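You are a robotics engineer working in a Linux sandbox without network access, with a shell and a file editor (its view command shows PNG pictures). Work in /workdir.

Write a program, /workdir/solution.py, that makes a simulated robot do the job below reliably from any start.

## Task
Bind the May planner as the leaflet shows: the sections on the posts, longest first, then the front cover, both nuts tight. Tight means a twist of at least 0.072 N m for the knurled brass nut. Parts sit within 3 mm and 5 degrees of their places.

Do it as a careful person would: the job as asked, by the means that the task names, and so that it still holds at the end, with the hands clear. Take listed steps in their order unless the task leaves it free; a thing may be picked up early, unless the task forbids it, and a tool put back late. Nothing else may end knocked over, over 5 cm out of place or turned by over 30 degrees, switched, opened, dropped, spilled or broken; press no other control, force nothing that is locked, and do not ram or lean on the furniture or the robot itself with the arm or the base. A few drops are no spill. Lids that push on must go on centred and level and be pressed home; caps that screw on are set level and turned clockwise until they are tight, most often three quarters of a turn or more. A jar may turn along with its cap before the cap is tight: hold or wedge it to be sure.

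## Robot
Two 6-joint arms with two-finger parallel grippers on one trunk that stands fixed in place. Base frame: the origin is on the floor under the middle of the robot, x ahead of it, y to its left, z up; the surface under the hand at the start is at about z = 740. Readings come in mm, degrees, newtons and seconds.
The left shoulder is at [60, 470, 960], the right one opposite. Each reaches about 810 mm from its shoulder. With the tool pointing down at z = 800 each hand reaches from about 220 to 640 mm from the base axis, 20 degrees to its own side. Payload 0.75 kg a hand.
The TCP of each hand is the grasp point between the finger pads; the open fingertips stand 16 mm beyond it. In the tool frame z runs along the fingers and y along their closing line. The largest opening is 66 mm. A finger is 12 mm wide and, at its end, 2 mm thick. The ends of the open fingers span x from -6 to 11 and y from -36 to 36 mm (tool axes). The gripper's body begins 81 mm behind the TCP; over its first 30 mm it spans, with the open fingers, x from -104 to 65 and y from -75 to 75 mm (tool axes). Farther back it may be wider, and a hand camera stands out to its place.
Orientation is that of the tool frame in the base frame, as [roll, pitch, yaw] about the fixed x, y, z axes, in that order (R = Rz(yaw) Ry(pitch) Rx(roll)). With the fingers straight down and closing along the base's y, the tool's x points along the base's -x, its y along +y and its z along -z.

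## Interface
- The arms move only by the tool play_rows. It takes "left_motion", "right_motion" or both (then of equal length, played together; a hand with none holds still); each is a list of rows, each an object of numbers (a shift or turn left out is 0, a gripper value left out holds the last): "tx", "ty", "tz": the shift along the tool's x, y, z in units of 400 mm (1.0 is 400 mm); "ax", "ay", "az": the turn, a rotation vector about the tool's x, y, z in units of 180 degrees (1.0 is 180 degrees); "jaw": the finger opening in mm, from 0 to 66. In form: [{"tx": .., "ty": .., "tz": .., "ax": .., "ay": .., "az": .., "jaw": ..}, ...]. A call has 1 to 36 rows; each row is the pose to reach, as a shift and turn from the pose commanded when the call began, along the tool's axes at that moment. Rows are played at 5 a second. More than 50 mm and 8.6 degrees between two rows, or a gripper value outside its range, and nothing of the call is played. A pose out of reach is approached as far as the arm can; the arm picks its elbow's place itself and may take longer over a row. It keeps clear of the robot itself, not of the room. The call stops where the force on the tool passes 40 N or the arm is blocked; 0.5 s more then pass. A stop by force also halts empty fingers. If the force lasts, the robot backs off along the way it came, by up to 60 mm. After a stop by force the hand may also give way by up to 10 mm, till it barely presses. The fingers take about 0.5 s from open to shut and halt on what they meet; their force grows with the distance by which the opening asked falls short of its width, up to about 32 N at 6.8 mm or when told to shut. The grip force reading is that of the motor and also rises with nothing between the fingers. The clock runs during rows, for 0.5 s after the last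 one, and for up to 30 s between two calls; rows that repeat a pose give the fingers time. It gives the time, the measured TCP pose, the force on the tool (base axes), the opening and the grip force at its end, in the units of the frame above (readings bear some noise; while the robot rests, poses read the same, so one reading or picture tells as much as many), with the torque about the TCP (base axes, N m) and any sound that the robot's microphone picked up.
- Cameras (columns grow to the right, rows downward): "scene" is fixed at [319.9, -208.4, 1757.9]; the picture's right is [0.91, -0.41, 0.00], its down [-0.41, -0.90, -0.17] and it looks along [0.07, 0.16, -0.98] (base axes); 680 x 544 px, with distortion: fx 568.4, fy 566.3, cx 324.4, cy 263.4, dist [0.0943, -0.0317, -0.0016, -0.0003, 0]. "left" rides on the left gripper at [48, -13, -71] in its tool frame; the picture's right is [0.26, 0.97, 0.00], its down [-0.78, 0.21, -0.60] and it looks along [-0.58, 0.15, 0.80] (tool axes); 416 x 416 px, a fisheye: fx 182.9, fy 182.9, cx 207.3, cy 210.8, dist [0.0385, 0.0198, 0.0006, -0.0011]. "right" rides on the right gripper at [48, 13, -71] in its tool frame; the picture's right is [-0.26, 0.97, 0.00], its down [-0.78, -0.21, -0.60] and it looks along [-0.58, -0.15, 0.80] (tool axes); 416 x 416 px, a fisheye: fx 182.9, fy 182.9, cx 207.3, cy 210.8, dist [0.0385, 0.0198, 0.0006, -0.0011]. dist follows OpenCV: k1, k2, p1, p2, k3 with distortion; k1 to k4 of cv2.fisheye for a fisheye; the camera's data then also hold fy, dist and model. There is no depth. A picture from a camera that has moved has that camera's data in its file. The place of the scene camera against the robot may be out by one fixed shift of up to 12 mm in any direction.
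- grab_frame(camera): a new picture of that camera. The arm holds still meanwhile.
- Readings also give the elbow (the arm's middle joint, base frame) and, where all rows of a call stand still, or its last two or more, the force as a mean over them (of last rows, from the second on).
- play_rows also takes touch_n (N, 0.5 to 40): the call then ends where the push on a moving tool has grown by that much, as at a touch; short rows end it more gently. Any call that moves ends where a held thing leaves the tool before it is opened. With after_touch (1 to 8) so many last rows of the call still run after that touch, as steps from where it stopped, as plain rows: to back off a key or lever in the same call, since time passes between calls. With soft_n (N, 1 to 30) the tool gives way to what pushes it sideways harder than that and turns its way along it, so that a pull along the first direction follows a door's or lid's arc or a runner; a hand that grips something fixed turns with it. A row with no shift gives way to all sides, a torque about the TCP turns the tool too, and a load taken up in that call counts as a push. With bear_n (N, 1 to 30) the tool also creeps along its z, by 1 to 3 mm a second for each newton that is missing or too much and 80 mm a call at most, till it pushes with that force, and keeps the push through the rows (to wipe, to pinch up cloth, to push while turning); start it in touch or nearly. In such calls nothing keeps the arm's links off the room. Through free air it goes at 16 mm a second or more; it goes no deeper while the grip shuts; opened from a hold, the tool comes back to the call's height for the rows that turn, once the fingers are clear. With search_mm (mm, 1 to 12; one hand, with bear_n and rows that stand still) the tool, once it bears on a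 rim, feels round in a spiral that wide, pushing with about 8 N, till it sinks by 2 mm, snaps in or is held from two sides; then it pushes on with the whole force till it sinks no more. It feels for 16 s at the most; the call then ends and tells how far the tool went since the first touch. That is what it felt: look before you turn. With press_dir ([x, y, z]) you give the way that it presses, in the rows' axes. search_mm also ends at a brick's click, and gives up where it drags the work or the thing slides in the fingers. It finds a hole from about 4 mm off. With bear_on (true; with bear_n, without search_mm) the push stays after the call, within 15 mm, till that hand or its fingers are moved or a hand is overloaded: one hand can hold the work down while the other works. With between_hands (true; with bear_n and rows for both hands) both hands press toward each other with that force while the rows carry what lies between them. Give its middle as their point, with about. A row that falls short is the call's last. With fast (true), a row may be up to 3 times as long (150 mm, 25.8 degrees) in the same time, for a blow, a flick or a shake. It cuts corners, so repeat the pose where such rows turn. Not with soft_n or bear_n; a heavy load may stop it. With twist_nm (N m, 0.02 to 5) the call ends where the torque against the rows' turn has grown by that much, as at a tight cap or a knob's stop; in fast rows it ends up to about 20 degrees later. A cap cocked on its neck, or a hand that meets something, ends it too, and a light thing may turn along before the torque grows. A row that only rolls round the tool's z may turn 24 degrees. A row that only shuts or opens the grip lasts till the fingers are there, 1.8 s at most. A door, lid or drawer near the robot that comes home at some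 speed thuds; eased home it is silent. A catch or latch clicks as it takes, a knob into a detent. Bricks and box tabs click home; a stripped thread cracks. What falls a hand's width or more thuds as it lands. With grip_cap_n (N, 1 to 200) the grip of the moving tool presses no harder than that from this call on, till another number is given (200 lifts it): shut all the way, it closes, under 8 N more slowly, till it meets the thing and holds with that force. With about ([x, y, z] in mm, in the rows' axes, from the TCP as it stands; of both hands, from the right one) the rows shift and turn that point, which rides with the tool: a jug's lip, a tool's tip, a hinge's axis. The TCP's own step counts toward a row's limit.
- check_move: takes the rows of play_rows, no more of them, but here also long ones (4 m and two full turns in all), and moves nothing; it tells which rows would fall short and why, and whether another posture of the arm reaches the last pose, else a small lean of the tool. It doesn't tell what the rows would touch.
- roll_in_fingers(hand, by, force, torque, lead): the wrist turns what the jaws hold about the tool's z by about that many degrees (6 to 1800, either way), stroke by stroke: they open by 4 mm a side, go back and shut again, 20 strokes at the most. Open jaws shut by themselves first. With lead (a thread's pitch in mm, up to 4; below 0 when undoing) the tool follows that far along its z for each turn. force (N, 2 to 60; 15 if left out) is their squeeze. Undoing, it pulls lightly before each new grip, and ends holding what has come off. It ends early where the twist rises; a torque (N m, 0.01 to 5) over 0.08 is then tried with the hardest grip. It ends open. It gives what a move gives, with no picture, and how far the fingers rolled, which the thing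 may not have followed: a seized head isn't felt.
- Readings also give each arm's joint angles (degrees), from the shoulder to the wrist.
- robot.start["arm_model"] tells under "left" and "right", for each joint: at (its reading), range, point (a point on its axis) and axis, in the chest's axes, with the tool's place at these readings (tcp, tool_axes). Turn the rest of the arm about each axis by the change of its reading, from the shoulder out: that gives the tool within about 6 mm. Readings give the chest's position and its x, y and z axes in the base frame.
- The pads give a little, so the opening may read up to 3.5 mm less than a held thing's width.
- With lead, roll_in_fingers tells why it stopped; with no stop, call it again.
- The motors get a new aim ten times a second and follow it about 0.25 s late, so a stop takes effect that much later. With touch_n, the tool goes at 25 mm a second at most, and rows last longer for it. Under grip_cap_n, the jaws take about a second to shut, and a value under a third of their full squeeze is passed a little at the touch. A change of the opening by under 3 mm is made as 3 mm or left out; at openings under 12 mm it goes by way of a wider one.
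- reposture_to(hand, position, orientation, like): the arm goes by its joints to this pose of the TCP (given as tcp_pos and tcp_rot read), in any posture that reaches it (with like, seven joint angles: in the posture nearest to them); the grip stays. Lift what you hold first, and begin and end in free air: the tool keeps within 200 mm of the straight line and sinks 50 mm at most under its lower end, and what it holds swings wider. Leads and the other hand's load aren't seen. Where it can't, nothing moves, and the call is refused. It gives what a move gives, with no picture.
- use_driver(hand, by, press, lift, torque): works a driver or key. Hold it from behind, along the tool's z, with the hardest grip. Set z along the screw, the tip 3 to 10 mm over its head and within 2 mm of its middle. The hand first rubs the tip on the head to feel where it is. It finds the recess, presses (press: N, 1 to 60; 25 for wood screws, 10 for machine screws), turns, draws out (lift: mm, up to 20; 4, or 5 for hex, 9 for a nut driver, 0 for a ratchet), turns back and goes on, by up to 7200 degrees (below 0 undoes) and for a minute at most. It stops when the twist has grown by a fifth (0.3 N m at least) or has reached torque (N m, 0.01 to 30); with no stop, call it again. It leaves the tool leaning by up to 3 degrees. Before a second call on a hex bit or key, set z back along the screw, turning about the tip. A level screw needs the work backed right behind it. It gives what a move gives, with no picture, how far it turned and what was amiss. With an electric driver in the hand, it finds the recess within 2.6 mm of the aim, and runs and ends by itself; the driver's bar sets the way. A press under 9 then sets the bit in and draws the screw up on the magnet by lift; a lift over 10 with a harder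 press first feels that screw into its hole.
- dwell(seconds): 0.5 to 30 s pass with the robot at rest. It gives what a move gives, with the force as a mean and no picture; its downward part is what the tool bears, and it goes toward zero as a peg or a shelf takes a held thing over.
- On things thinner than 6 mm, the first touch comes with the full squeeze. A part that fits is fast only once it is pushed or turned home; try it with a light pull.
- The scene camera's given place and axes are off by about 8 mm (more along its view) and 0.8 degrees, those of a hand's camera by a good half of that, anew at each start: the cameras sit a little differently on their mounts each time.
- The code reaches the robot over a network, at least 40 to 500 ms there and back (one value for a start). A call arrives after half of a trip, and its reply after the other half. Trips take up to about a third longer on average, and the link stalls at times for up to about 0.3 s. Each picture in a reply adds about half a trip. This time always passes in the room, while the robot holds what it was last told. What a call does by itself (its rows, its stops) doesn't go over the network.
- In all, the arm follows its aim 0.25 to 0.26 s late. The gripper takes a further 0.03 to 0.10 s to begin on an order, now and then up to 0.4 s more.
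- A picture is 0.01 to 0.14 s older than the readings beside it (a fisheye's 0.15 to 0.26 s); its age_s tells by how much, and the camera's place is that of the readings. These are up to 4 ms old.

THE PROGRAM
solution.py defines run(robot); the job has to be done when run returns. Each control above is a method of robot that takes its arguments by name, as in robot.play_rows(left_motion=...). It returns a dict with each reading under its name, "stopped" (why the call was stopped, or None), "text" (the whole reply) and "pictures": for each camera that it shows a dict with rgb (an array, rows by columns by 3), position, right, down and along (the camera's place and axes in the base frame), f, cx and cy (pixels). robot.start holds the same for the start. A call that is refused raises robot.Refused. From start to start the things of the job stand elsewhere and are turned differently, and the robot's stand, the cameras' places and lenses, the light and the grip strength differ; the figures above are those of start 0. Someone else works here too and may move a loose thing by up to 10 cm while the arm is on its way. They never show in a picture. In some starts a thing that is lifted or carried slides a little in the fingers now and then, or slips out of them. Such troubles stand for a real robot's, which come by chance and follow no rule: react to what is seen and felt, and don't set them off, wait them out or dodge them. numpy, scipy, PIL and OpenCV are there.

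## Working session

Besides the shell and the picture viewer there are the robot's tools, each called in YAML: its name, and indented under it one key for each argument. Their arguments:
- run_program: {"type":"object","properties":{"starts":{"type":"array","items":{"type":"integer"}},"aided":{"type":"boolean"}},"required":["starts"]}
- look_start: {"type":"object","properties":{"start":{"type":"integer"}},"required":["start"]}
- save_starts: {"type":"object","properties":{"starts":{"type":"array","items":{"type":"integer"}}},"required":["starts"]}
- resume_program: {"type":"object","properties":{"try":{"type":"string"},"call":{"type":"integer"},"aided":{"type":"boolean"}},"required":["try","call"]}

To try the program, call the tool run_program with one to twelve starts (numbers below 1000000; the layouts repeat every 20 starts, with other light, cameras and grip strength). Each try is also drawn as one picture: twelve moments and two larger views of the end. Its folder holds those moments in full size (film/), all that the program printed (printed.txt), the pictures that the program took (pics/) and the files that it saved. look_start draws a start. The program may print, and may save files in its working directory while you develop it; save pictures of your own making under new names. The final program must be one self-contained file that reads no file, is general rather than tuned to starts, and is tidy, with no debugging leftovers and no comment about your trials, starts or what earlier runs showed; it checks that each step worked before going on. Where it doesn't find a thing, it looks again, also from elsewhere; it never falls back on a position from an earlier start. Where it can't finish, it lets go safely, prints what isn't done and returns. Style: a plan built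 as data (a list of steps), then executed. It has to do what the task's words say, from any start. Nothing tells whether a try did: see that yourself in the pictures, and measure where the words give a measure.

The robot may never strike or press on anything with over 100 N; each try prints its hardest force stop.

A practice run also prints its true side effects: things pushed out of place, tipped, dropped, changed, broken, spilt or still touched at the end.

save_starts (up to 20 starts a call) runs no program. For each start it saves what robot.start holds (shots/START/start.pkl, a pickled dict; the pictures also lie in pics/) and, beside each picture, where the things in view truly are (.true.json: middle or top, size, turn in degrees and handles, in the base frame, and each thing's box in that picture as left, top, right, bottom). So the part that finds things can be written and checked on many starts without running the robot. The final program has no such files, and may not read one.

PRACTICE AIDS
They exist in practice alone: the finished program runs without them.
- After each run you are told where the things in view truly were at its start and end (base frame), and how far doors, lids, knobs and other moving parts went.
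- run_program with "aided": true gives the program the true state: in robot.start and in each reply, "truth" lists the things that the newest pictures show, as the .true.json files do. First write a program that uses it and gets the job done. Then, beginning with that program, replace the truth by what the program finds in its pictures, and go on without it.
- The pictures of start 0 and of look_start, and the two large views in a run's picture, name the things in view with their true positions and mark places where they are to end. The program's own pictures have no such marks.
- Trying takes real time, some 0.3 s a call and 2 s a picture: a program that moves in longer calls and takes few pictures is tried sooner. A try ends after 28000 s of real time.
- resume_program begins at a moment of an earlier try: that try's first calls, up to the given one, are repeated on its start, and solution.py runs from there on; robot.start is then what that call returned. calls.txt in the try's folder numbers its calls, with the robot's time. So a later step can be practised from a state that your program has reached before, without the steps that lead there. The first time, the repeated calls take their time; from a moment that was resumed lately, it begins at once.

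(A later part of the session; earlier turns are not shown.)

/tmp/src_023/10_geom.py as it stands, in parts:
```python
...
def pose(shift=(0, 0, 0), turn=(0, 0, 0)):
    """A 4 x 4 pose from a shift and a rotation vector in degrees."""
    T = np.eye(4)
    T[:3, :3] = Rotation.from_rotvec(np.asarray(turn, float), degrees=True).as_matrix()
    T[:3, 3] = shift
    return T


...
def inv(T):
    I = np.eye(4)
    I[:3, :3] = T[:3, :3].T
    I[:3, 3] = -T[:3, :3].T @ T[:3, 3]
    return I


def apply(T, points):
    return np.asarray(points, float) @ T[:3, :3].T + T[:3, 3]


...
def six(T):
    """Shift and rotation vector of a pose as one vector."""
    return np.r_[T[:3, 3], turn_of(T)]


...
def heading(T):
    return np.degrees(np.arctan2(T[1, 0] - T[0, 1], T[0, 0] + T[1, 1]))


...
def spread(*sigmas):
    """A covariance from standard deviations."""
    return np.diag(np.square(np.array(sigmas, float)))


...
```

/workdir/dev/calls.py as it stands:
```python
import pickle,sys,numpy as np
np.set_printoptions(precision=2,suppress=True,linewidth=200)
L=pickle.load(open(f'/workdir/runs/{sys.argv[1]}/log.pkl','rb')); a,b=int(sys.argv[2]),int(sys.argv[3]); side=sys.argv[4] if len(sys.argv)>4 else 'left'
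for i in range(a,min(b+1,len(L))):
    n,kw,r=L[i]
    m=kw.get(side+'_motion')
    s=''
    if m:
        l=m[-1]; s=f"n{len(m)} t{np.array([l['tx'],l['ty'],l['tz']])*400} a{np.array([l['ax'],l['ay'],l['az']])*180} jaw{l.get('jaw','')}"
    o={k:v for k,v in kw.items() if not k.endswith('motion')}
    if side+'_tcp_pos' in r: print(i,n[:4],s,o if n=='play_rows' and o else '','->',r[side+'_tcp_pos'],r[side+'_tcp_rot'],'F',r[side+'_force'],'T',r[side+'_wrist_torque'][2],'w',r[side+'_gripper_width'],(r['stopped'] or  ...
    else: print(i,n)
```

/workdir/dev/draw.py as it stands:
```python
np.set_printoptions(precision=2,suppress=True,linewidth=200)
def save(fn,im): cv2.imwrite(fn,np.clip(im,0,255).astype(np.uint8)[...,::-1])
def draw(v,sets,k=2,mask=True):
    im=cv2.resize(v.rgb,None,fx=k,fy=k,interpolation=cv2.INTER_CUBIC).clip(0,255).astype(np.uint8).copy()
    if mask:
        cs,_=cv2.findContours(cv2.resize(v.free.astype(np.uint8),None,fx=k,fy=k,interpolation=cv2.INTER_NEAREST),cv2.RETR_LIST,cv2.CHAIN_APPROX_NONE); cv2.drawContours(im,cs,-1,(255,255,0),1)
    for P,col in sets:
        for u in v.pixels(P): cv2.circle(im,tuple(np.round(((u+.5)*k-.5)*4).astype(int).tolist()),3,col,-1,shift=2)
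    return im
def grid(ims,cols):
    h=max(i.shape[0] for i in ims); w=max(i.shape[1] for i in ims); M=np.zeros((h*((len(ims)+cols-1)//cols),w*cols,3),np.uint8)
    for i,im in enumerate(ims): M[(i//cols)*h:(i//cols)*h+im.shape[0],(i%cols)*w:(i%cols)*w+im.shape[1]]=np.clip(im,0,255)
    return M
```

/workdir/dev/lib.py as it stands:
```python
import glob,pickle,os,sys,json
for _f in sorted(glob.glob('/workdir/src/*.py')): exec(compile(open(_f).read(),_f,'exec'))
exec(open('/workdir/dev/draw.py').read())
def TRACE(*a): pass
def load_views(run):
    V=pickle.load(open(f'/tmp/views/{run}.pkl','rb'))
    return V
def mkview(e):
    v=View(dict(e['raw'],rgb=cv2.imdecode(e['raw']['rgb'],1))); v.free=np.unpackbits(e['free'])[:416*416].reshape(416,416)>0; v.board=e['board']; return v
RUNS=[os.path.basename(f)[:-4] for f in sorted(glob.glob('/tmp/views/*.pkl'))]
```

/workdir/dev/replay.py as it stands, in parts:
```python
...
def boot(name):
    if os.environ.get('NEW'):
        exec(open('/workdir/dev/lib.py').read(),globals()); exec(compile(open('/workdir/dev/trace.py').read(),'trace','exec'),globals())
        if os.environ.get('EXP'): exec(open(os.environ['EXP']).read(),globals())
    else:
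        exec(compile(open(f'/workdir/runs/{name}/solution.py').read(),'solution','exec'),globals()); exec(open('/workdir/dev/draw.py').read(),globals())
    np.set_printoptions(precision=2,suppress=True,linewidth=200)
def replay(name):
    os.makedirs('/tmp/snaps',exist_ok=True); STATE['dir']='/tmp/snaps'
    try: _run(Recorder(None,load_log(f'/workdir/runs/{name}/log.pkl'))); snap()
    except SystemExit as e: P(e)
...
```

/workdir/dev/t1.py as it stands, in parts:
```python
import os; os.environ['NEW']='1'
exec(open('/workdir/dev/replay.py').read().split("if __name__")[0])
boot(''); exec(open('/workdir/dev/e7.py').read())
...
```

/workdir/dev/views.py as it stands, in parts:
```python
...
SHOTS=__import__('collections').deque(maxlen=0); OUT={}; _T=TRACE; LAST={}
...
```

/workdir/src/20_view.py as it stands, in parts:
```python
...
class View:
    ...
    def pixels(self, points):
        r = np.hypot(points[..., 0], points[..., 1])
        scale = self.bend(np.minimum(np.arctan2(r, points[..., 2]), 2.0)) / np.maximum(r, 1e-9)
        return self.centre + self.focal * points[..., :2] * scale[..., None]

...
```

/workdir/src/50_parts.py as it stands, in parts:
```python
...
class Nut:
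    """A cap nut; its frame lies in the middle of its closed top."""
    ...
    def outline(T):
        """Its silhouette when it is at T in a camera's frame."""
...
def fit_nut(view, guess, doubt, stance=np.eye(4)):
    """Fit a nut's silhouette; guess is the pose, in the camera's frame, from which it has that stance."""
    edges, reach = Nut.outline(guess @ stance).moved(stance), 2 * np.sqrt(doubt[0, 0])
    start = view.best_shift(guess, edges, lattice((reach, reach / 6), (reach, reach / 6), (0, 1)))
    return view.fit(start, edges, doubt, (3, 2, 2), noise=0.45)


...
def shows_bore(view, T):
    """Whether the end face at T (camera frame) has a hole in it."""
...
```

run_program:
  starts: [0,2,8,20]

```text
start 0: the program ran to its end; ended at 362 s after 217 calls; force stops 0; side effects: binding board is still touched; picture: runs/024_start0/film.png
truly, at the start (base frame, mm): blue planner section middle [397.0, 230.0, 760.0], turned -90.0 degrees; purple planner section middle [313.0, -280.0, 760.0], turned -90.0 degrees; orange planner section middle [483.0, -280.0, 760.0], turned -90.0 degrees; yellow planner section middle [567.0, 230.0, 760.0], turned -90.0 degrees; green planner section middle [312.0, 230.0, 760.0], turned -90.0 degrees; red planner section middle [568.0, -280.0, 760.0], turned -90.0 degrees; pink planner section middle [398.0, -280.0, 760.0], turned -90.0 degrees; planner front cover middle [482.0, 230.0, 759.0], turned -90.0 degrees; knurled brass nut middle [380.0, 15.0, 755.0], turned 90.0 degrees; knurled brass nut middle [380.0, -65.0, 755.0], turned 90.0 degrees; binding board middle [440.0, -25.0, 752.0], turned -90.0 degrees; planner back board middle [490.0, -25.0, 781.0], turned -90.0 degrees
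truly, at the end (base frame, mm): blue planner section middle [356.0, 331.0, 760.0], turned -91.0 degrees; purple planner section middle [268.0, -179.0, 760.0], turned -90.0 degrees; orange planner section middle [434.0, -180.0, 760.0], turned -91.0 degrees; yellow planner section middle [526.0, 327.0, 760.0], turned -91.0 degrees; green planner section middle [272.0, 331.0, 760.0], turned -90.0 degrees; red planner section middle [519.0, -182.0, 760.0], turned -91.0 degrees; pink planner section middle [349.0, -179.0, 760.0], turned -91.0 degrees; planner front cover middle [441.0, 330.0, 759.0], turned -91.0 degrees; knurled brass nut middle [337.0, 127.0, 755.0], turned -158.0 degrees; knurled brass nut middle [334.0, 37.0, 755.0], turned 89.0 degrees; binding board middle [395.0, 76.0, 752.0], turned -91.0 degrees; planner back board middle [445.0, 75.0, 781.0], turned -91.0 degrees
Trying to drop: stopped in row 3 (left hand): the held thing left the tool; the commanded pose is now the measured one
The planner is bound.

start 2: the program ran to its end; ended at 361 s after 201 calls; force stops 0; side effects: binding board is still touched; picture: runs/024_start2/film.png
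truly, at the start (base frame, mm): blue planner section middle [498.0, 230.0, 760.0], turned -90.0 degrees; purple planner section middle [413.0, -280.0, 760.0], turned -90.0 degrees; orange planner section middle [583.0, -280.0, 760.0], turned -90.0 degrees; yellow planner section middle [668.0, 230.0, 760.0], turned -90.0 degrees; green planner section middle [413.0, 230.0, 760.0], turned -90.0 degrees; red planner section middle [667.0, -280.0, 760.0], turned -90.0 degrees; pink planner section middle [497.0, -280.0, 760.0], turned -90.0 degrees; planner front cover middle [582.0, 230.0, 759.0], turned -90.0 degrees; knurled brass nut middle [480.0, 15.0, 755.0], turned 90.0 degrees; knurled brass nut middle [480.0, -65.0, 755.0], turned 90.0 degrees; binding board middle [540.0, -25.0, 752.0], turned -90.0 degrees; planner back board middle [590.0, -25.0, 781.0], turned -90.0 degrees
truly, at the end (base frame, mm): blue planner section middle [365.0, 330.0, 760.0], turned -91.0 degrees; purple planner section middle [281.0, -180.0, 760.0], turned -90.0 degrees; orange planner section middle [446.0, -182.0, 760.0], turned -90.0 degrees; yellow planner section middle [541.0, 323.0, 760.0], turned -91.0 degrees; green planner section middle [283.0, 330.0, 760.0], turned -90.0 degrees; red planner section middle [535.0, -186.0, 760.0], turned -91.0 degrees; pink planner section middle [359.0, -180.0, 760.0], turned -90.0 degrees; planner front cover middle [452.0, 328.0, 759.0], turned -91.0 degrees; knurled brass nut middle [344.0, 124.0, 755.0], turned -141.0 degrees; knurled brass nut middle [343.0, 35.0, 755.0], turned 89.0 degrees; binding board middle [404.0, 75.0, 752.0], turned -91.0 degrees; planner back board middle [454.0, 74.0, 781.0], turned -91.0 degrees
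The planner is bound.

start 8: the program ran to its end; ended at 310 s after 181 calls; force stops 0; side effects: binding board is still touched; picture: runs/024_start8/film.png
truly, at the start (base frame, mm): blue planner section middle [398.0, 230.0, 760.0], turned -90.0 degrees; purple planner section middle [313.0, -280.0, 760.0], turned -90.0 degrees; orange planner section middle [483.0, -280.0, 760.0], turned -90.0 degrees; yellow planner section middle [568.0, 230.0, 760.0], turned -90.0 degrees; green planner section middle [313.0, 230.0, 760.0], turned -90.0 degrees; red planner section middle [567.0, -280.0, 760.0], turned -90.0 degrees; pink planner section middle [397.0, -280.0, 760.0], turned -90.0 degrees; planner front cover middle [482.0, 230.0, 759.0], turned -90.0 degrees; knurled brass nut middle [380.0, 15.0, 755.0], turned 90.0 degrees; knurled brass nut middle [380.0, -65.0, 755.0], turned 90.0 degrees; binding board middle [440.0, -25.0, 752.0], turned -90.0 degrees; planner back board middle [490.0, -25.0, 781.0], turned -90.0 degrees
truly, at the end (base frame, mm): blue planner section middle [354.0, 332.0, 760.0], turned -90.0 degrees; purple planner section middle [269.0, -177.0, 760.0], turned -90.0 degrees; orange planner section middle [438.0, -178.0, 760.0], turned -90.0 degrees; yellow planner section middle [523.0, 332.0, 760.0], turned -90.0 degrees; green planner section middle [269.0, 333.0, 760.0], turned -90.0 degrees; red planner section middle [521.0, -178.0, 760.0], turned -90.0 degrees; pink planner section middle [353.0, -178.0, 760.0], turned -90.0 degrees; planner front cover middle [439.0, 332.0, 759.0], turned -90.0 degrees; knurled brass nut middle [336.0, 127.0, 755.0], turned -134.0 degrees; knurled brass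 nut middle [336.0, 38.0, 755.0], turned 90.0 degrees; binding board middle [396.0, 77.0, 752.0], turned -90.0 degrees; planner back board middle [446.0, 77.0, 781.0], turned -90.0 degrees
The planner is bound.

start 20: the program ran to its end; ended at 452 s after 301 calls; force stops 1, the hardest at 40 N; side effects: binding board is still touched; picture: runs/024_start20/film.png
truly, at the start (base frame, mm): blue planner section middle [398.0, 230.0, 760.0], turned -90.0 degrees; purple planner section middle [313.0, -280.0, 760.0], turned -90.0 degrees; orange planner section middle [483.0, -280.0, 760.0], turned -90.0 degrees; yellow planner section middle [568.0, 230.0, 760.0], turned -90.0 degrees; green planner section middle [313.0, 230.0, 760.0], turned -90.0 degrees; red planner section middle [567.0, -280.0, 760.0], turned -90.0 degrees; pink planner section middle [397.0, -280.0, 760.0], turned -90.0 degrees; planner front cover middle [482.0, 230.0, 759.0], turned -90.0 degrees; knurled brass nut middle [380.0, 15.0, 755.0], turned 90.0 degrees; knurled brass nut middle [380.0, -65.0, 755.0], turned 90.0 degrees; binding board middle [440.0, -25.0, 752.0], turned -90.0 degrees; planner back board middle [490.0, -25.0, 781.0], turned -90.0 degrees
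truly, at the end (base frame, mm): blue planner section middle [356.0, 331.0, 760.0], turned -91.0 degrees; purple planner section middle [267.0, -178.0, 760.0], turned -91.0 degrees; orange planner section middle [434.0, -180.0, 760.0], turned -91.0 degrees; yellow planner section middle [526.0, 328.0, 760.0], turned -91.0 degrees; green planner section middle [273.0, 332.0, 760.0], turned -91.0 degrees; red planner section middle [519.0, -182.0, 760.0], turned -91.0 degrees; pink planner section middle [349.0, -179.0, 760.0], turned -91.0 degrees; planner front cover middle [441.0, 330.0, 759.0], turned -91.0 degrees; knurled brass nut middle [297.0, 192.0, 755.0], turned 113.0 degrees; knurled brass nut middle [337.0, 128.0, 755.0], turned -167.0 degrees; binding board middle [395.0, 76.0, 752.0], turned -91.0 degrees; planner back board middle [445.0, 75.0, 781.0], turned -91.0 degrees
Trying to drop: stopped in row 1 (left hand): the force on the tool passed its limit at 40 N (the readings are from after the stop); the commanded pose is now the measured one
Trying to drop: the nut isn't where it was
The planner is bound.
```

```bash
cd /workdir; for s in 0 2 8 20; do echo == $s; grep -E "step|sight|short|bore|put|SETBACK|SOUND" runs/024_start$s/dbg.txt | awk '/sight/{l=$0;next} /short/{print l} {print}' | sed 's/  */ /g' | tr '\n' ' ' | sed 's/\[[0-9/]*\] step/\n&/g; s/\[[0-9]*\/[0-9]*\] \(short\|bore\)/\1/g' | cut -c1-1500 | tail -n +5; echo; done
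```

```text
== 0
[34/10] step drop [42/14] sight S 0.42 L 0.65 44/44 [-61.8 39.2 0.7 0. ] short 7.736800554939741 True [-61.84 39.22 0. 0. 0. 0. ] bore 0.027718534913101858 
[60/15] step drop [70/19] sight S 0.44 L 0.65 42/44 [-49.1 71. 0.9 0. ] short 7.449680278887808 True [-49.06 71.03 0. 0. 0. 0. ] bore 0.026248265785904487 
[87/20] step drop [97/24] sight S 0.41 L 0.68 42/44 [-56.8 57.4 0.8 -0. ] short 7.844368525707388 True [-56.76 57.41 0. 0. 0. 0. ] bore 0.028766511497585495 
[115/25] step drop [125/29] sight S 0.47 L 0.65 44/44 [-53.2 68.1 -0.1 -0. ] short 7.837115307218113 True [-53.21 68.05 0. 0. 0. 0. ] bore 0.02691509905610726 
[145/30] step drop [155/34] sight S 0.46 L 0.65 43/44 [-52.6 74.8 0.4 -0. ] short 7.6361796083498525 True [-52.6 74.82 0. 0. 0. 0. ] bore 0.02806310790722765 [170/35] SETBACK stopped in row 3 (left hand): the held thing left the tool; the commanded pose is now the measured one [189/41] sight S 0.36 L 0.64 43/44 [-56.2 71.2 1.1 -0. ] short 7.64327138693827 True [-56.21 71.23 0. 0. 0. 0. ] bore 0.03256028585442621 [216/42] put 15.551804836923878 14.3 

== 2
[56/12] step drop [64/16] sight S 0.40 L 0.65 44/44 [-60.6 39.2 -0.4 -0. ] short 7.999137916173485 True [-60.57 39.22 0. 0. 0. 0. ] bore 0.018804760048043965 
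[82/17] step drop [92/21] sight S 0.43 L 0.64 44/44 [-51.9 62.5 0.2 0. ] short 8.400607621916421 True [-51.92 62.49 0. 0. 0. 0. ] bore 0.018869901794367757 
[109/22] step drop [119/26] sight S 0.35 L 0.63 44/44 [-59.7 65.1 0.1 0. ] short 8.439722462626541 True [-59.74 65.12 0. 0. 0. 0. ] bore 0.016149031332162077 
[135/27] step drop [145/31] sight S 0.24 L 0.63 44/44 [-51.4 67.2 0.5 -0. ] short 8.37141946591538 True [-51.36 67.19 0. 0. 0. 0. ] bore 0.019346041511525747 
[161/32] step drop [171/36] sight S 0.29 L 0.60 43/44 [-52.8 68.4 0.8 0. ] short 8.254331413488242 True [-52.81 68.43 0. 0. 0. 0. ] bore 0.01899935319073941 [200/37] put 16.254881595796206 15.4 

== 8
[35/10] step drop [43/14] sight S 0.38 L 0.63 44/44 [-60.9 39.8 0.9 -0. ] short 8.154593134093677 True [-60.88 39.83 0. 0. 0. 0. ] bore 0.019909383052965062 
[60/15] step drop [70/19] sight S 0.30 L 0.61 44/44 [-46.9 63.9 1.3 0. ] short 7.848294647440486 True [-46.94 63.94 0. 0. 0. 0. ] bore 0.016461530685863954 
[94/20] step drop [104/24] sight S 0.31 L 0.64 44/44 [-62.9 57.7 1.4 0. ] short 7.958084693145228 True [-62.88 57.68 0. 0. 0. 0. ] bore 0.016546320610636715 
[120/25] step drop [130/29] sight S 0.37 L 0.62 43/44 [-52. 67. 0.5 0. ] short 7.9689613202755005 True [-52.04 67. 0. 0. 0. 0. ] bore 0.013806311415748392 
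[146/30] step drop [156/34] sight S 0.37 L 0.61 44/44 [-51.4 71.4 0.8 0. ] short 8.026953664648993 True [-51.42 71.41 0. 0. 0. 0. ] bore 0.012177449416002451 [180/35] put 15.827126791591745 15.1 

== 20
[36/10] step drop [44/14] sight S 0.42 L 0.68 44/44 [-61.7 39.7 0.2 0. ] short 7.683607934556086 True [-61.67 39.66 0. 0. 0. 0. ] bore 0.017262273154134984 
[60/15] step drop [70/19] sight S 0.37 L 0.69 42/44 [-49.6 72. 1. 0. ] short 7.8739388938044 True [-49.55 72.03 0. 0. 0. 0. ] bore 0.02518393963107274 
[87/20] step drop [97/24] sight S 0.77 L 0.51 42/54 [-66.2 57.5 0. 14.7] short 7.977873744068482 False [-66.19 57.47 0. 0. 0. 14.73] bore 0.1717798453029814 [122/24] put 15.418722486401414 14.3 [123/24] SETBACK stopped in row 1 (left hand): the force on the tool passed its limit at 40 N (the readings are from after the stop); the commanded pose is now the measured one [140/30] sight S 0.80 L 0.56 38/54 [-96. 104.1 -1. 136.3] short 7.193295578640985 False [-95.95 104.14 0. 0. 0. -43.7 ] bore 0.14770806815215534 [162/30] put 14.906365513676398 11.8 [171/33] sight S 0.80 L 0.46 41/52 [-94.1 106.7 0.7 46.7] short 10.518599832288727 False [-94.13 106.71 0. 0. 0. 46.72] bore 0.10688513741712975 [191/33] put 26.1793447131423 14.5 [198/35] SETBACK the nut isn't where it was [215/41] sight S 0.36 L 0.66 44/44 [-61.9 -41.6 1.6 -0. ] short 7.693746587569894 True [-61.85 -41.64 0. 0. 0. 0. ] bore 0.0214169859172683 
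[232/42] step drop [242/46] sight S 0.43 L 0.70 42/42 [-53.5 71.6 1.4 -0. ] short 7.601291025747763 True [-53.48 71.63 0. 0. 0. 0. ] bore 0.027253345611902437 
[265/47] step drop [275/51] sight S 0.47 L 0.70 44/44 [-52.8 76.2 1.3 -0. ] short 8.047016041925847 True [-52.83 76.24 0. 0. 0. 0. ] bore 0.02509049783172864 [300/52] put 15.7929939922405 14.7 
```

```bash
cd /workdir && awk -F'[][/]' '$2>=108 && $2<=123 || $2>=171 && $2<=198' runs/024_start20/dbg.txt | cut -c1-150; python dev/calls.py 024_start20 117 124 left | cut -c1-200;  python dev/calls.py 024_start20 178 194 left | cut -c1-200; python dev/replay.py 024_start20 "[23,24,29,30,31,32,33,34,35]" 5 1
```

```text
[108/24]   low [-0.7  0.1  8. ] yaw 0.05 push 3.2 lag 1.4
[109/24]   low [-0.6  0.   8. ] yaw 0.05 push 6.2 lag 2.6
[109/24] short 7.977873744068482 False [-66.19  57.47   0.     0.     0.    14.73]
[110/24] bore 0.1717798453029814
[113/24]   low [ 3.3 -3.2 43.3] yaw 0.15 push 0.0 lag 0.0
[114/24]   low [ 2.5 -0.8 39.4] yaw 0.25 push 0.8 lag 0.0
[115/24]   low [ 0.9  1.4 35.3] yaw 0.15 push -0.6 lag 0.0
[116/24]   low [ 1.2 -0.3 32.2] yaw 0.15 push 0.8 lag 0.4
[117/24]   low [-0.7 -0.1 28.2] yaw -0.15 push 0.5 lag 0.0
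[118/24]   low [-0.3  0.6 24.6] yaw -0.06 push 0.4 lag 0.0
[119/24]   low [ 0.   0.5 21.4] yaw -0.06 push 0.7 lag 0.3
[120/24]   low [-0.1  0.7 18. ] yaw -0.06 push 1.7 lag 0.3
[121/24]   low [ 0.1  0.3 15.5] yaw -0.06 push 6.5 lag 1.3
[122/24]   low [ 0.2  0.2 15.4] yaw -0.06 push 14.6 lag 4.4
[122/24] put 15.418722486401414 14.3
[123/24] SETBACK stopped in row 1 (left hand): the force on the tool passed its limit at 40 N (the readings are from after the stop); the commanded po
[171/33] sight S 0.80 L 0.46 41/52 [-94.1 106.7   0.7  46.7]
[172/33]   low [ 0.1 -1.9 25.1] yaw -0.18 push 0.0 lag 0.0
[173/33]   low [ 0.8  0.6 22. ] yaw -0.03 push -0.2 lag 0.5
[174/33]   low [ 0.4  1.2 19.3] yaw 0.17 push -0.2 lag 1.2
[175/33]   low [ 0.1  1.5 15.2] yaw 0.42 push 0.5 lag 0.4
[176/33]   low [-1.4 -0.1 14.6] yaw -0.33 push 0.4 lag 0.0
[177/33]   low [ 0.1 -0.8 14.2] yaw -0.03 push -0.1 lag 0.0
[178/33]   low [ 0.  -0.9 14.2] yaw 0.07 push -0.5 lag 0.0
[179/33]   low [-0.6  1.5 12.9] yaw -0.33 push -1.1 lag 0.0
[180/33]   low [-1.4  1.7 11.2] yaw -0.33 push -0.9 lag 0.0
[181/33]   low [-0.1  0.6 10.7] yaw 0.22 push 1.4 lag 1.0
[182/33]   low [ 0.2  0.1 10.5] yaw 0.22 push 5.1 lag 2.1
[182/33] short 10.518599832288727 False [-94.13 106.71   0.     0.     0.    46.72]
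[183/33] bore 0.10688513741712975
[186/33]   low [ 1.3  0.  41.8] yaw -0.52 push 0.0 lag 0.0
[187/33]   low [ 1.  -1.3 38.9] yaw -0.16 push -0.7 lag 0.6
[188/33]   low [ 1.1 -1.5 35.4] yaw -0.22 push -1.0 lag 0.5
[189/33]   low [ 0.6 -1.  30.7] yaw -0.11 push -0.9 lag 0.0
[190/33]   low [ 0.2 -0.9 28.1] yaw -0.07 push -0.8 lag 0.9
[191/33]   low [ 0.1 -1.3 26.2] yaw -0.01 push 4.2 lag 2.2
[191/33] put 26.1793447131423 14.5
[196/34] track left 83/104 0.15 at [-98. 108. 123.] inn [-4.2  2.6 -4.7 -0.3 -0.4  0. ] sig [0.3 1.2 0.3]
[198/35] sight S 0.66 L 0.64 32/54 [-99.9 112.2   0.6  33.5]
[198/35] SETBACK the nut isn't where it was
117 play n4 t[0.49 0.47 3.49] a[-0.13  0.1   0.08] jaw  -> [302.8, 178.8, 777.0] [179.5, 2.1, -139.1] F [-0.9, -0.3, 0.7] T 0.06 w 14.3 
118 play n4 t[-0.15 -0.17  3.5 ] a[ 0.05 -0.08 -0.08] jaw  -> [303.3, 179.5, 773.4] [179.3, 2.0, -139.0] F [-0.2, 0.2, 0.6] T 0.02 w 14.3 
119 play n4 t[ 0.22 -0.29  3.49] a[ 0.08  0.03 -0.03] jaw  -> [303.6, 179.4, 770.2] [179.3, 2.0, -139.0] F [1.0, 0.9, 0.9] T 0.01 w 14.3 
120 play n4 t[ 0.3  -0.16  3.49] a[ 0.05  0.05 -0.03] jaw  -> [303.5, 179.6, 766.8] [179.3, 2.0, -139.0] F [-0.4, 1.1, 1.9] T 0.02 w 14.3 
121 play n4 t[ 0.32 -0.25  3.49] a[ 0.07  0.05 -0.03] jaw  -> [303.7, 179.2, 764.3] [179.4, 1.9, -139.0] F [-1.9, 1.2, 6.7] T 0.0 w 14.3 
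122 play n4 t[ 0.25 -0.03  3.49] a[ 0.01  0.04 -0.03] jaw  -> [303.8, 179.1, 764.2] [179.4, 1.9, -139.0] F [-4.4, 4.6, 14.8] T -0.02 w 14.3 
123 play n6 t[0. 0. 0.] a[0. 0. 0.] jaw30.0  -> [302.7, 180.6, 764.7] [179.1, 2.1, -138.7] F [0.3, -0.2, -0.5] T -0.01 w 24.4 stopped in row 1 (left hand): the force on the tool passed its limit at 40
124 play n6 t[0. 0. 0.] a[0. 0. 0.] jaw49.4  -> [301.9, 181.2, 765.3] [178.8, 2.0, -138.7] F [-0.7, 1.2, -0.2] T -0.03 w 49.4 
178 play n2 t[-0.46  0.58 -0.  ] a[-0.17 -0.13 -0.12] jaw  -> [304.9, 187.5, 764.2] [-179.6, -27.7, -137.7] F [-1.1, 0.6, 0.9] T 0.02 w 29.6 
179 play n2 t[-0.62  0.59 -0.  ] a[-0.17 -0.18 -0.01] jaw  -> [304.4, 189.7, 763.0] [179.8, -27.4, -137.8] F [-2.0, 1.1, 0.3] T -0.02 w 29.6 
180 play n3 t[-0.44 -0.71  1.47] a[ 0.2   0.09 -0.08] jaw  -> [303.6, 189.9, 761.2] [179.6, -27.5, -137.7] F [-1.4, 0.2, 0.5] T -0.01 w 29.6 
181 play n3 t[-0.63 -1.04  1.36] a[ 0.29  0.02 -0.03] jaw  -> [304.8, 188.9, 760.7] [179.9, -27.5, -137.3] F [-2.2, 1.9, 2.8] T -0.06 w 29.4 
182 play n3 t[-0.55 -0.26  1.42] a[0.07 0.05 0.16] jaw  -> [305.1, 188.5, 760.5] [-179.9, -27.8, -137.4] F [-1.0, 3.1, 6.5] T 0.06 w 29.4 
183 play n6 t[0. 0. 0.] a[0. 0. 0.] jaw8.0 {'grip_cap_n': 21} -> [307.0, 187.2, 760.5] [-179.4, -27.7, -137.2] F [-0.1, 0.7, 6.8] T -0.07 w 14.5 
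184 play n3 t[  7.73  -1.73 -21.95] a[ 0.87 -0.29 -0.02] jaw  -> [308.3, 189.2, 773.8] [-179.6, -27.4, -137.4] F [2.2, -1.0, -1.8] T 0.04 w 14.5 
185 play n7 t[ 26.53  -3.83 -53.98] a[ 0.55 -0.22  0.18] jaw  -> [307.5, 189.5, 833.0] [-179.5, -27.4, -137.0] F [0.0, -0.2, -1.9] T 0.0 w 14.5 
186 play n19 t[-5.9   1.59 61.14] a[  1.51 -73.72   3.29] jaw  -> [296.3, 177.6, 784.6] [-177.2, 47.0, -137.8] F [-1.2, 1.8, 1.4] T 0.02 w 14.5 
187 play n4 t[2.82 0.52 2.01] a[-0.12  0.19 -0.26] jaw  -> [296.0, 176.3, 781.7] [-176.7, 46.8, -137.1] F [0.1, 1.3, 0.7] T 0.0 w 14.5 
188 play n4 t[2.49 0.9  2.42] a[-0.22 -0.02  0.11] jaw  -> [296.1, 176.1, 778.2] [-176.9, 46.7, -137.3] F [-1.0, 1.2, 0.4] T 0.03 w 14.5 
189 play n4 t[2.47 0.98 2.44] a[-0.24 -0.04  0.1 ] jaw  -> [295.7, 176.6, 773.5] [-177.2, 46.7, -137.4] F [-0.1, 1.8, 0.5] T -0.02 w 14.5 
190 play n4 t[2.49 0.63 2.45] a[-0.15 -0.04  0.08] jaw  -> [295.3, 176.6, 770.9] [-177.4, 46.8, -137.5] F [-1.0, 1.4, 0.6] T -0.04 w 14.5 
191 play n4 t[2.41 0.49 2.55] a[-0.11 -0.09  0.07] jaw  -> [295.2, 176.2, 768.9] [-177.5, 47.2, -137.5] F [-1.9, 1.5, 5.6] T 0.04 w 14.5 
192 play n6 t[0. 0. 0.] a[0. 0. 0.] jaw30.0  -> [296.4, 174.6, 769.4] [-177.1, 47.3, -137.5] F [-0.6, 0.5, 5.5] T -0.03 w 30.2 
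193 play n3 t[-15.06  -4.34 -16.46] a[ 0.75 -0.09 -0.42] jaw  -> [297.2, 172.8, 782.7] [-176.7, 47.3, -137.0] F [0.2, -1.4, -2.1] T -0.02 w 30.4 
194 play n6 t[-36.31  -1.42 -33.75] a[-0.01  0.08  0.04] jaw  -> [296.9, 173.5, 831.4] [-176.8, 47.3, -137.0] F [0.5, -1.9, -0.4] T -0.07 w 30.4 
Trying to drop: stopped in row 1 (left hand): the force on the tool passed its limit at 40 N (the readings are from after the stop); the commanded pose is now the measured one
Trying to drop: the nut isn't where it was
The planner is bound.
```

View /tmp/m.png

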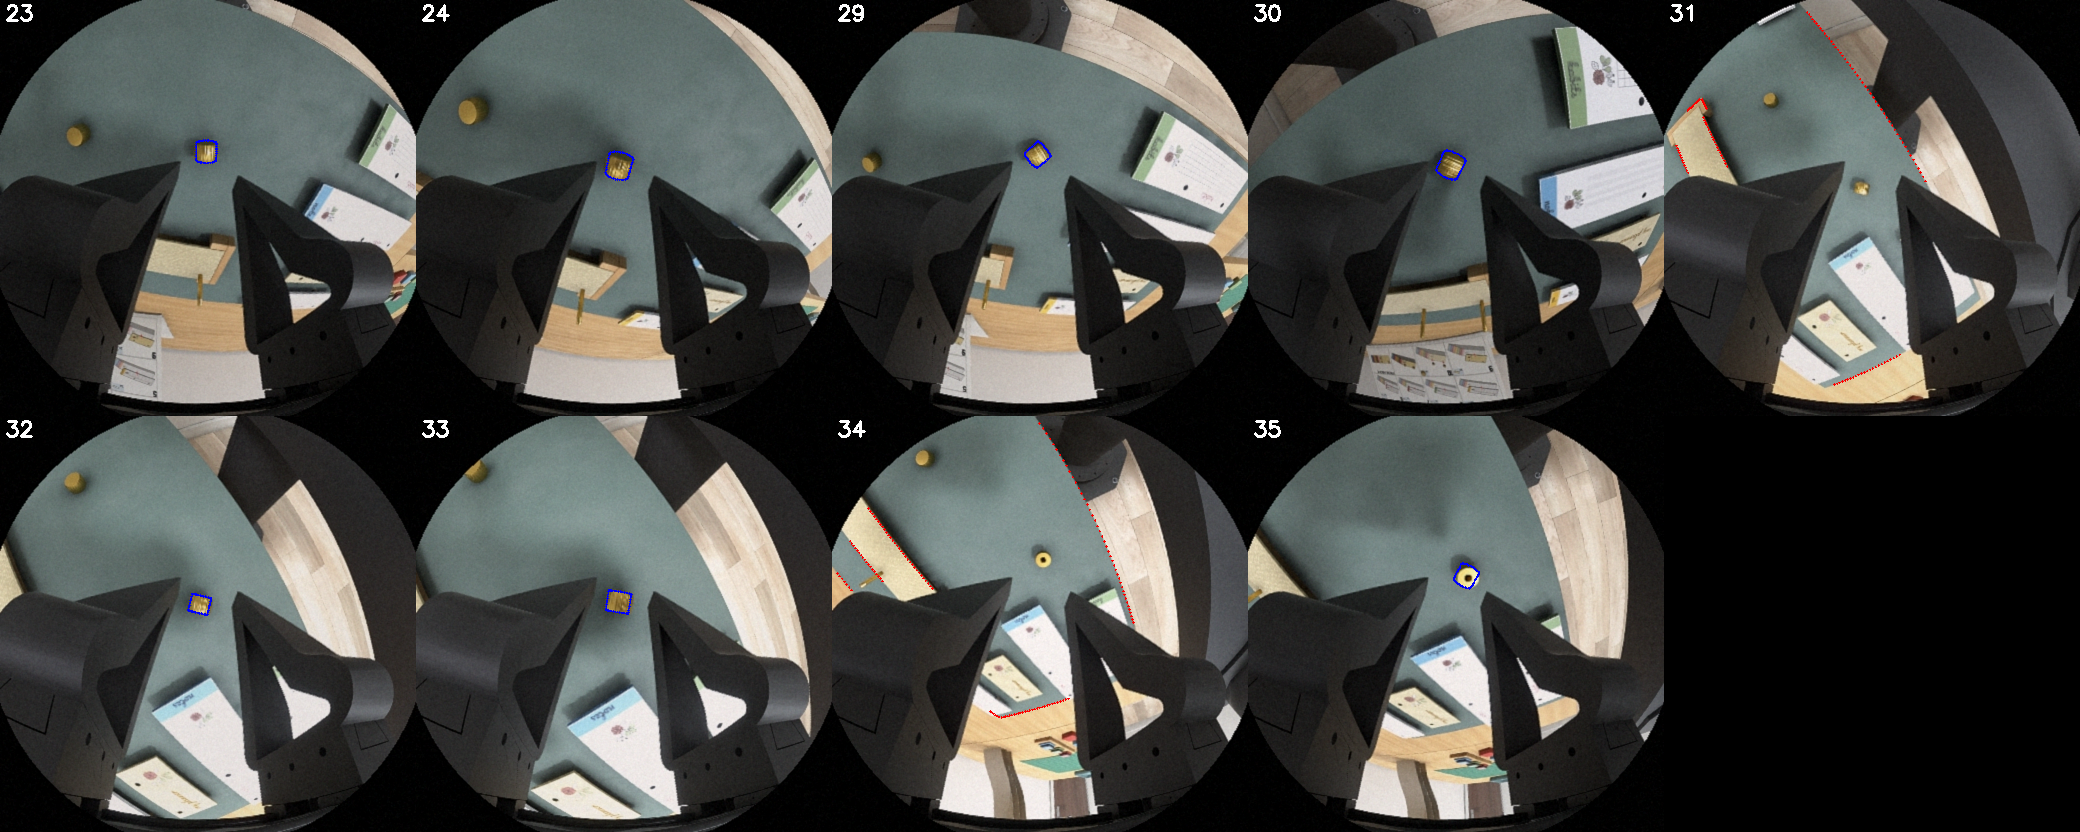

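```bash
cd /workdir && cat > /tmp/n4.py <<'EOF'
import sys; sys.argv=['x']; __name__='x'
exec(open('/workdir/dev/replay.py').read())
boot('024_start20'); replay('024_start20')
v=[s for s in SHOTS if s[1]==35][0][2]; ims=[]
for place,d in (((-95,105,0),4),((-100,112,0),2)):
    g=v.board@pose(place)
    f=fit_nut(v,g,spread(d,d,1.5,.1,.1,.1),Nut.standing); T=f.T@Nut.standing; print(f.used,f.seen,f.rms,six(inv(v.board)@f.T))
    im=draw(v,[(apply(T,Nut.outline(T).point),(0,0,255))],8,False); u=(v.pixels(apply(v.board,(-100,112,6)))*8).astype(int); ims.append(im[u[1]-200:u[1]+200,u[0]-200:u[0]+200])
    b=v.channels['brass']; c=cv2.resize(b,None,fx=8,fy=8,interpolation=cv2.INTER_CUBIC)[u[1]-200:u[1]+200,u[0]-200:u[0]+200]; ims.append(np.dstack([c]*3)); shows_bore(v,T)
save('/tmp/m.png',grid(ims,4))
EOF
python /tmp/n4.py; tail -2 /tmp/dbg.txt
```

```text
Trying to drop: stopped in row 1 (left hand): the force on the tool passed its limit at 40 N (the readings are from after the stop); the commanded pose is now the measured one
Trying to drop: the nut isn't where it was
The planner is bound.
24 42 0.40182834298581993 [-100.36  113.06    0.67    0.      0.      0.  ]
25 42 0.47137738017760283 [-100.4   113.16    0.65    0.      0.      0.  ]
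[301/52] bore 0.21675217905624522
[301/52] bore 0.21902841747047566
```

View /tmp/m.png

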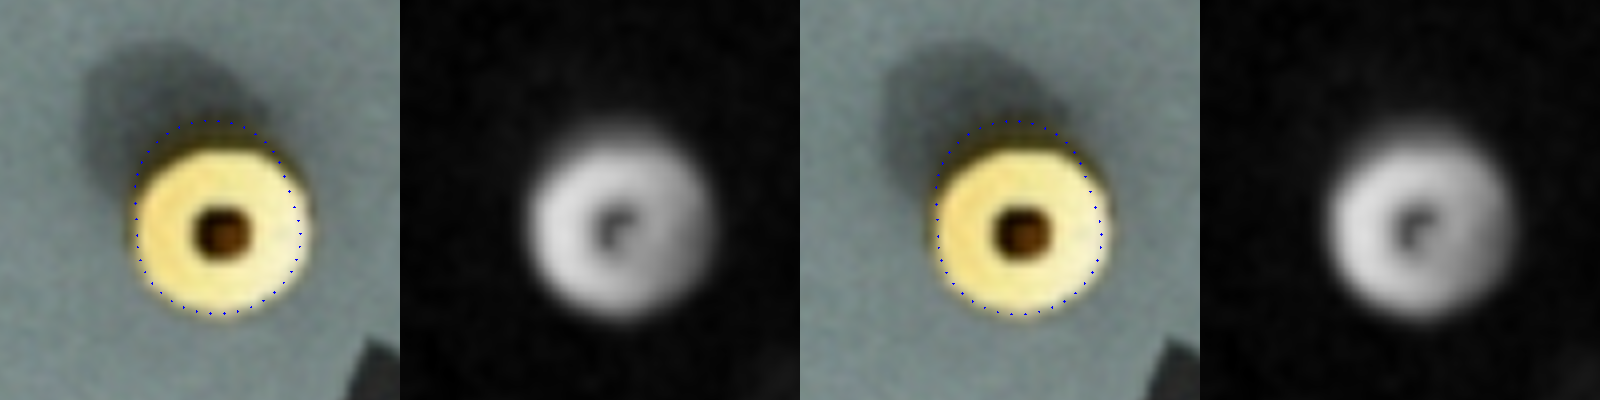

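```bash
cd /workdir && python dev/views.py 024_start20 >/dev/null; cat > /tmp/n5.py <<'EOF'
import sys; sys.argv=['x']; __name__='x'
exec(open('/workdir/dev/replay.py').read())
boot('024_start20'); replay('024_start20')
A=[(s[1],s[2],apply(inv(s[2].board),s[3].mean(0))*(1,1,0)) for s in SHOTS if s[0]=='sight' and s[1] in(18,19,23,24,29,30,32,33,35)]
A=[(n,v,apply(inv(v.board),0*P)*0+P) for n,v,P in A]
exec(open('/workdir/dev/lib.py').read())
for e in load_views('023_start35'):
    nf=[f for f in e['fits'] if f[0]=='nutfit']
    if nf and e['n'] in(100,101,106,107,112,113): v=mkview(e); A.append((e['n'],v,apply(inv(v.board)@nf[0][1],(0,0,-6))*(1,1,0)))
c=lambda f:f.share*min(f.rms,1)+1-f.share
for n,v,P in A:
    s=f'{n:4d}'
    for R in (7.05,7.4,7.75):
        NUT_RIM=R; g=v.board@pose(P)
        S=fit_nut(v,g,spread(3,3,1.5,.1,.1,.1),Nut.standing)
        L=min((fit_nut(v,g@pose(turn=y*Z),spread(3,3,1.5,.1,.1,8),Nut.lying) for y in range(0,180,15)),key=c)
        s+=f' | S {c(S):.2f} L {c(L):.2f} {L.share:.2f} {heading(inv(v.board)@L.T)%180:4.0f}'
    print(s)
EOF
python /tmp/n5.py | tail -15
```

```text
  18 | S 0.38 L 0.68 0.70  140 | S 0.39 L 0.68 0.59  174 | S 0.58 L 0.70 0.54  172
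  19 | S 0.37 L 0.68 0.63    0 | S 0.35 L 0.67 0.61    1 | S 0.40 L 0.69 0.57  180
  23 | S 0.74 L 0.58 0.69   12 | S 0.67 L 0.58 0.78   13 | S 0.62 L 0.50 0.76   12
  24 | S 0.65 L 0.54 0.80   15 | S 0.66 L 0.50 0.83   15 | S 0.66 L 0.53 0.96   13
  29 | S 0.66 L 0.64 0.70   41 | S 0.62 L 0.65 0.76   42 | S 0.72 L 0.61 0.70   42
  30 | S 0.81 L 0.56 0.69  136 | S 0.81 L 0.55 0.67  136 | S 0.86 L 0.58 0.63  136
  32 | S 0.78 L 0.48 0.83   43 | S 0.70 L 0.49 0.98   44 | S 0.66 L 0.44 0.94   44
  33 | S 0.79 L 0.46 0.79   46 | S 0.70 L 0.48 0.81   46 | S 0.72 L 0.44 0.92   47
  35 | S 0.73 L 0.63 0.70    6 | S 0.60 L 0.64 0.67    6 | S 0.53 L 0.67 0.59   26
 100 | S 0.69 L 0.64 0.72  164 | S 0.71 L 0.64 0.70  161 | S 0.81 L 0.63 0.63  158
 101 | S 0.69 L 0.57 0.85  162 | S 0.70 L 0.55 0.87  159 | S 0.77 L 0.56 0.83  159
 106 | S 0.65 L 0.49 0.72   88 | S 0.69 L 0.53 0.76   89 | S 0.71 L 0.45 0.91   90
 107 | S 0.75 L 0.49 0.77   91 | S 0.82 L 0.54 0.81   92 | S 0.83 L 0.47 0.88   89
 112 | S 0.64 L 0.49 0.76   90 | S 0.72 L 0.52 0.93   91 | S 0.79 L 0.40 0.91   90
 113 | S 0.75 L 0.44 0.77   89 | S 0.80 L 0.55 0.67    1 | S 0.81 L 0.42 0.92   89
```

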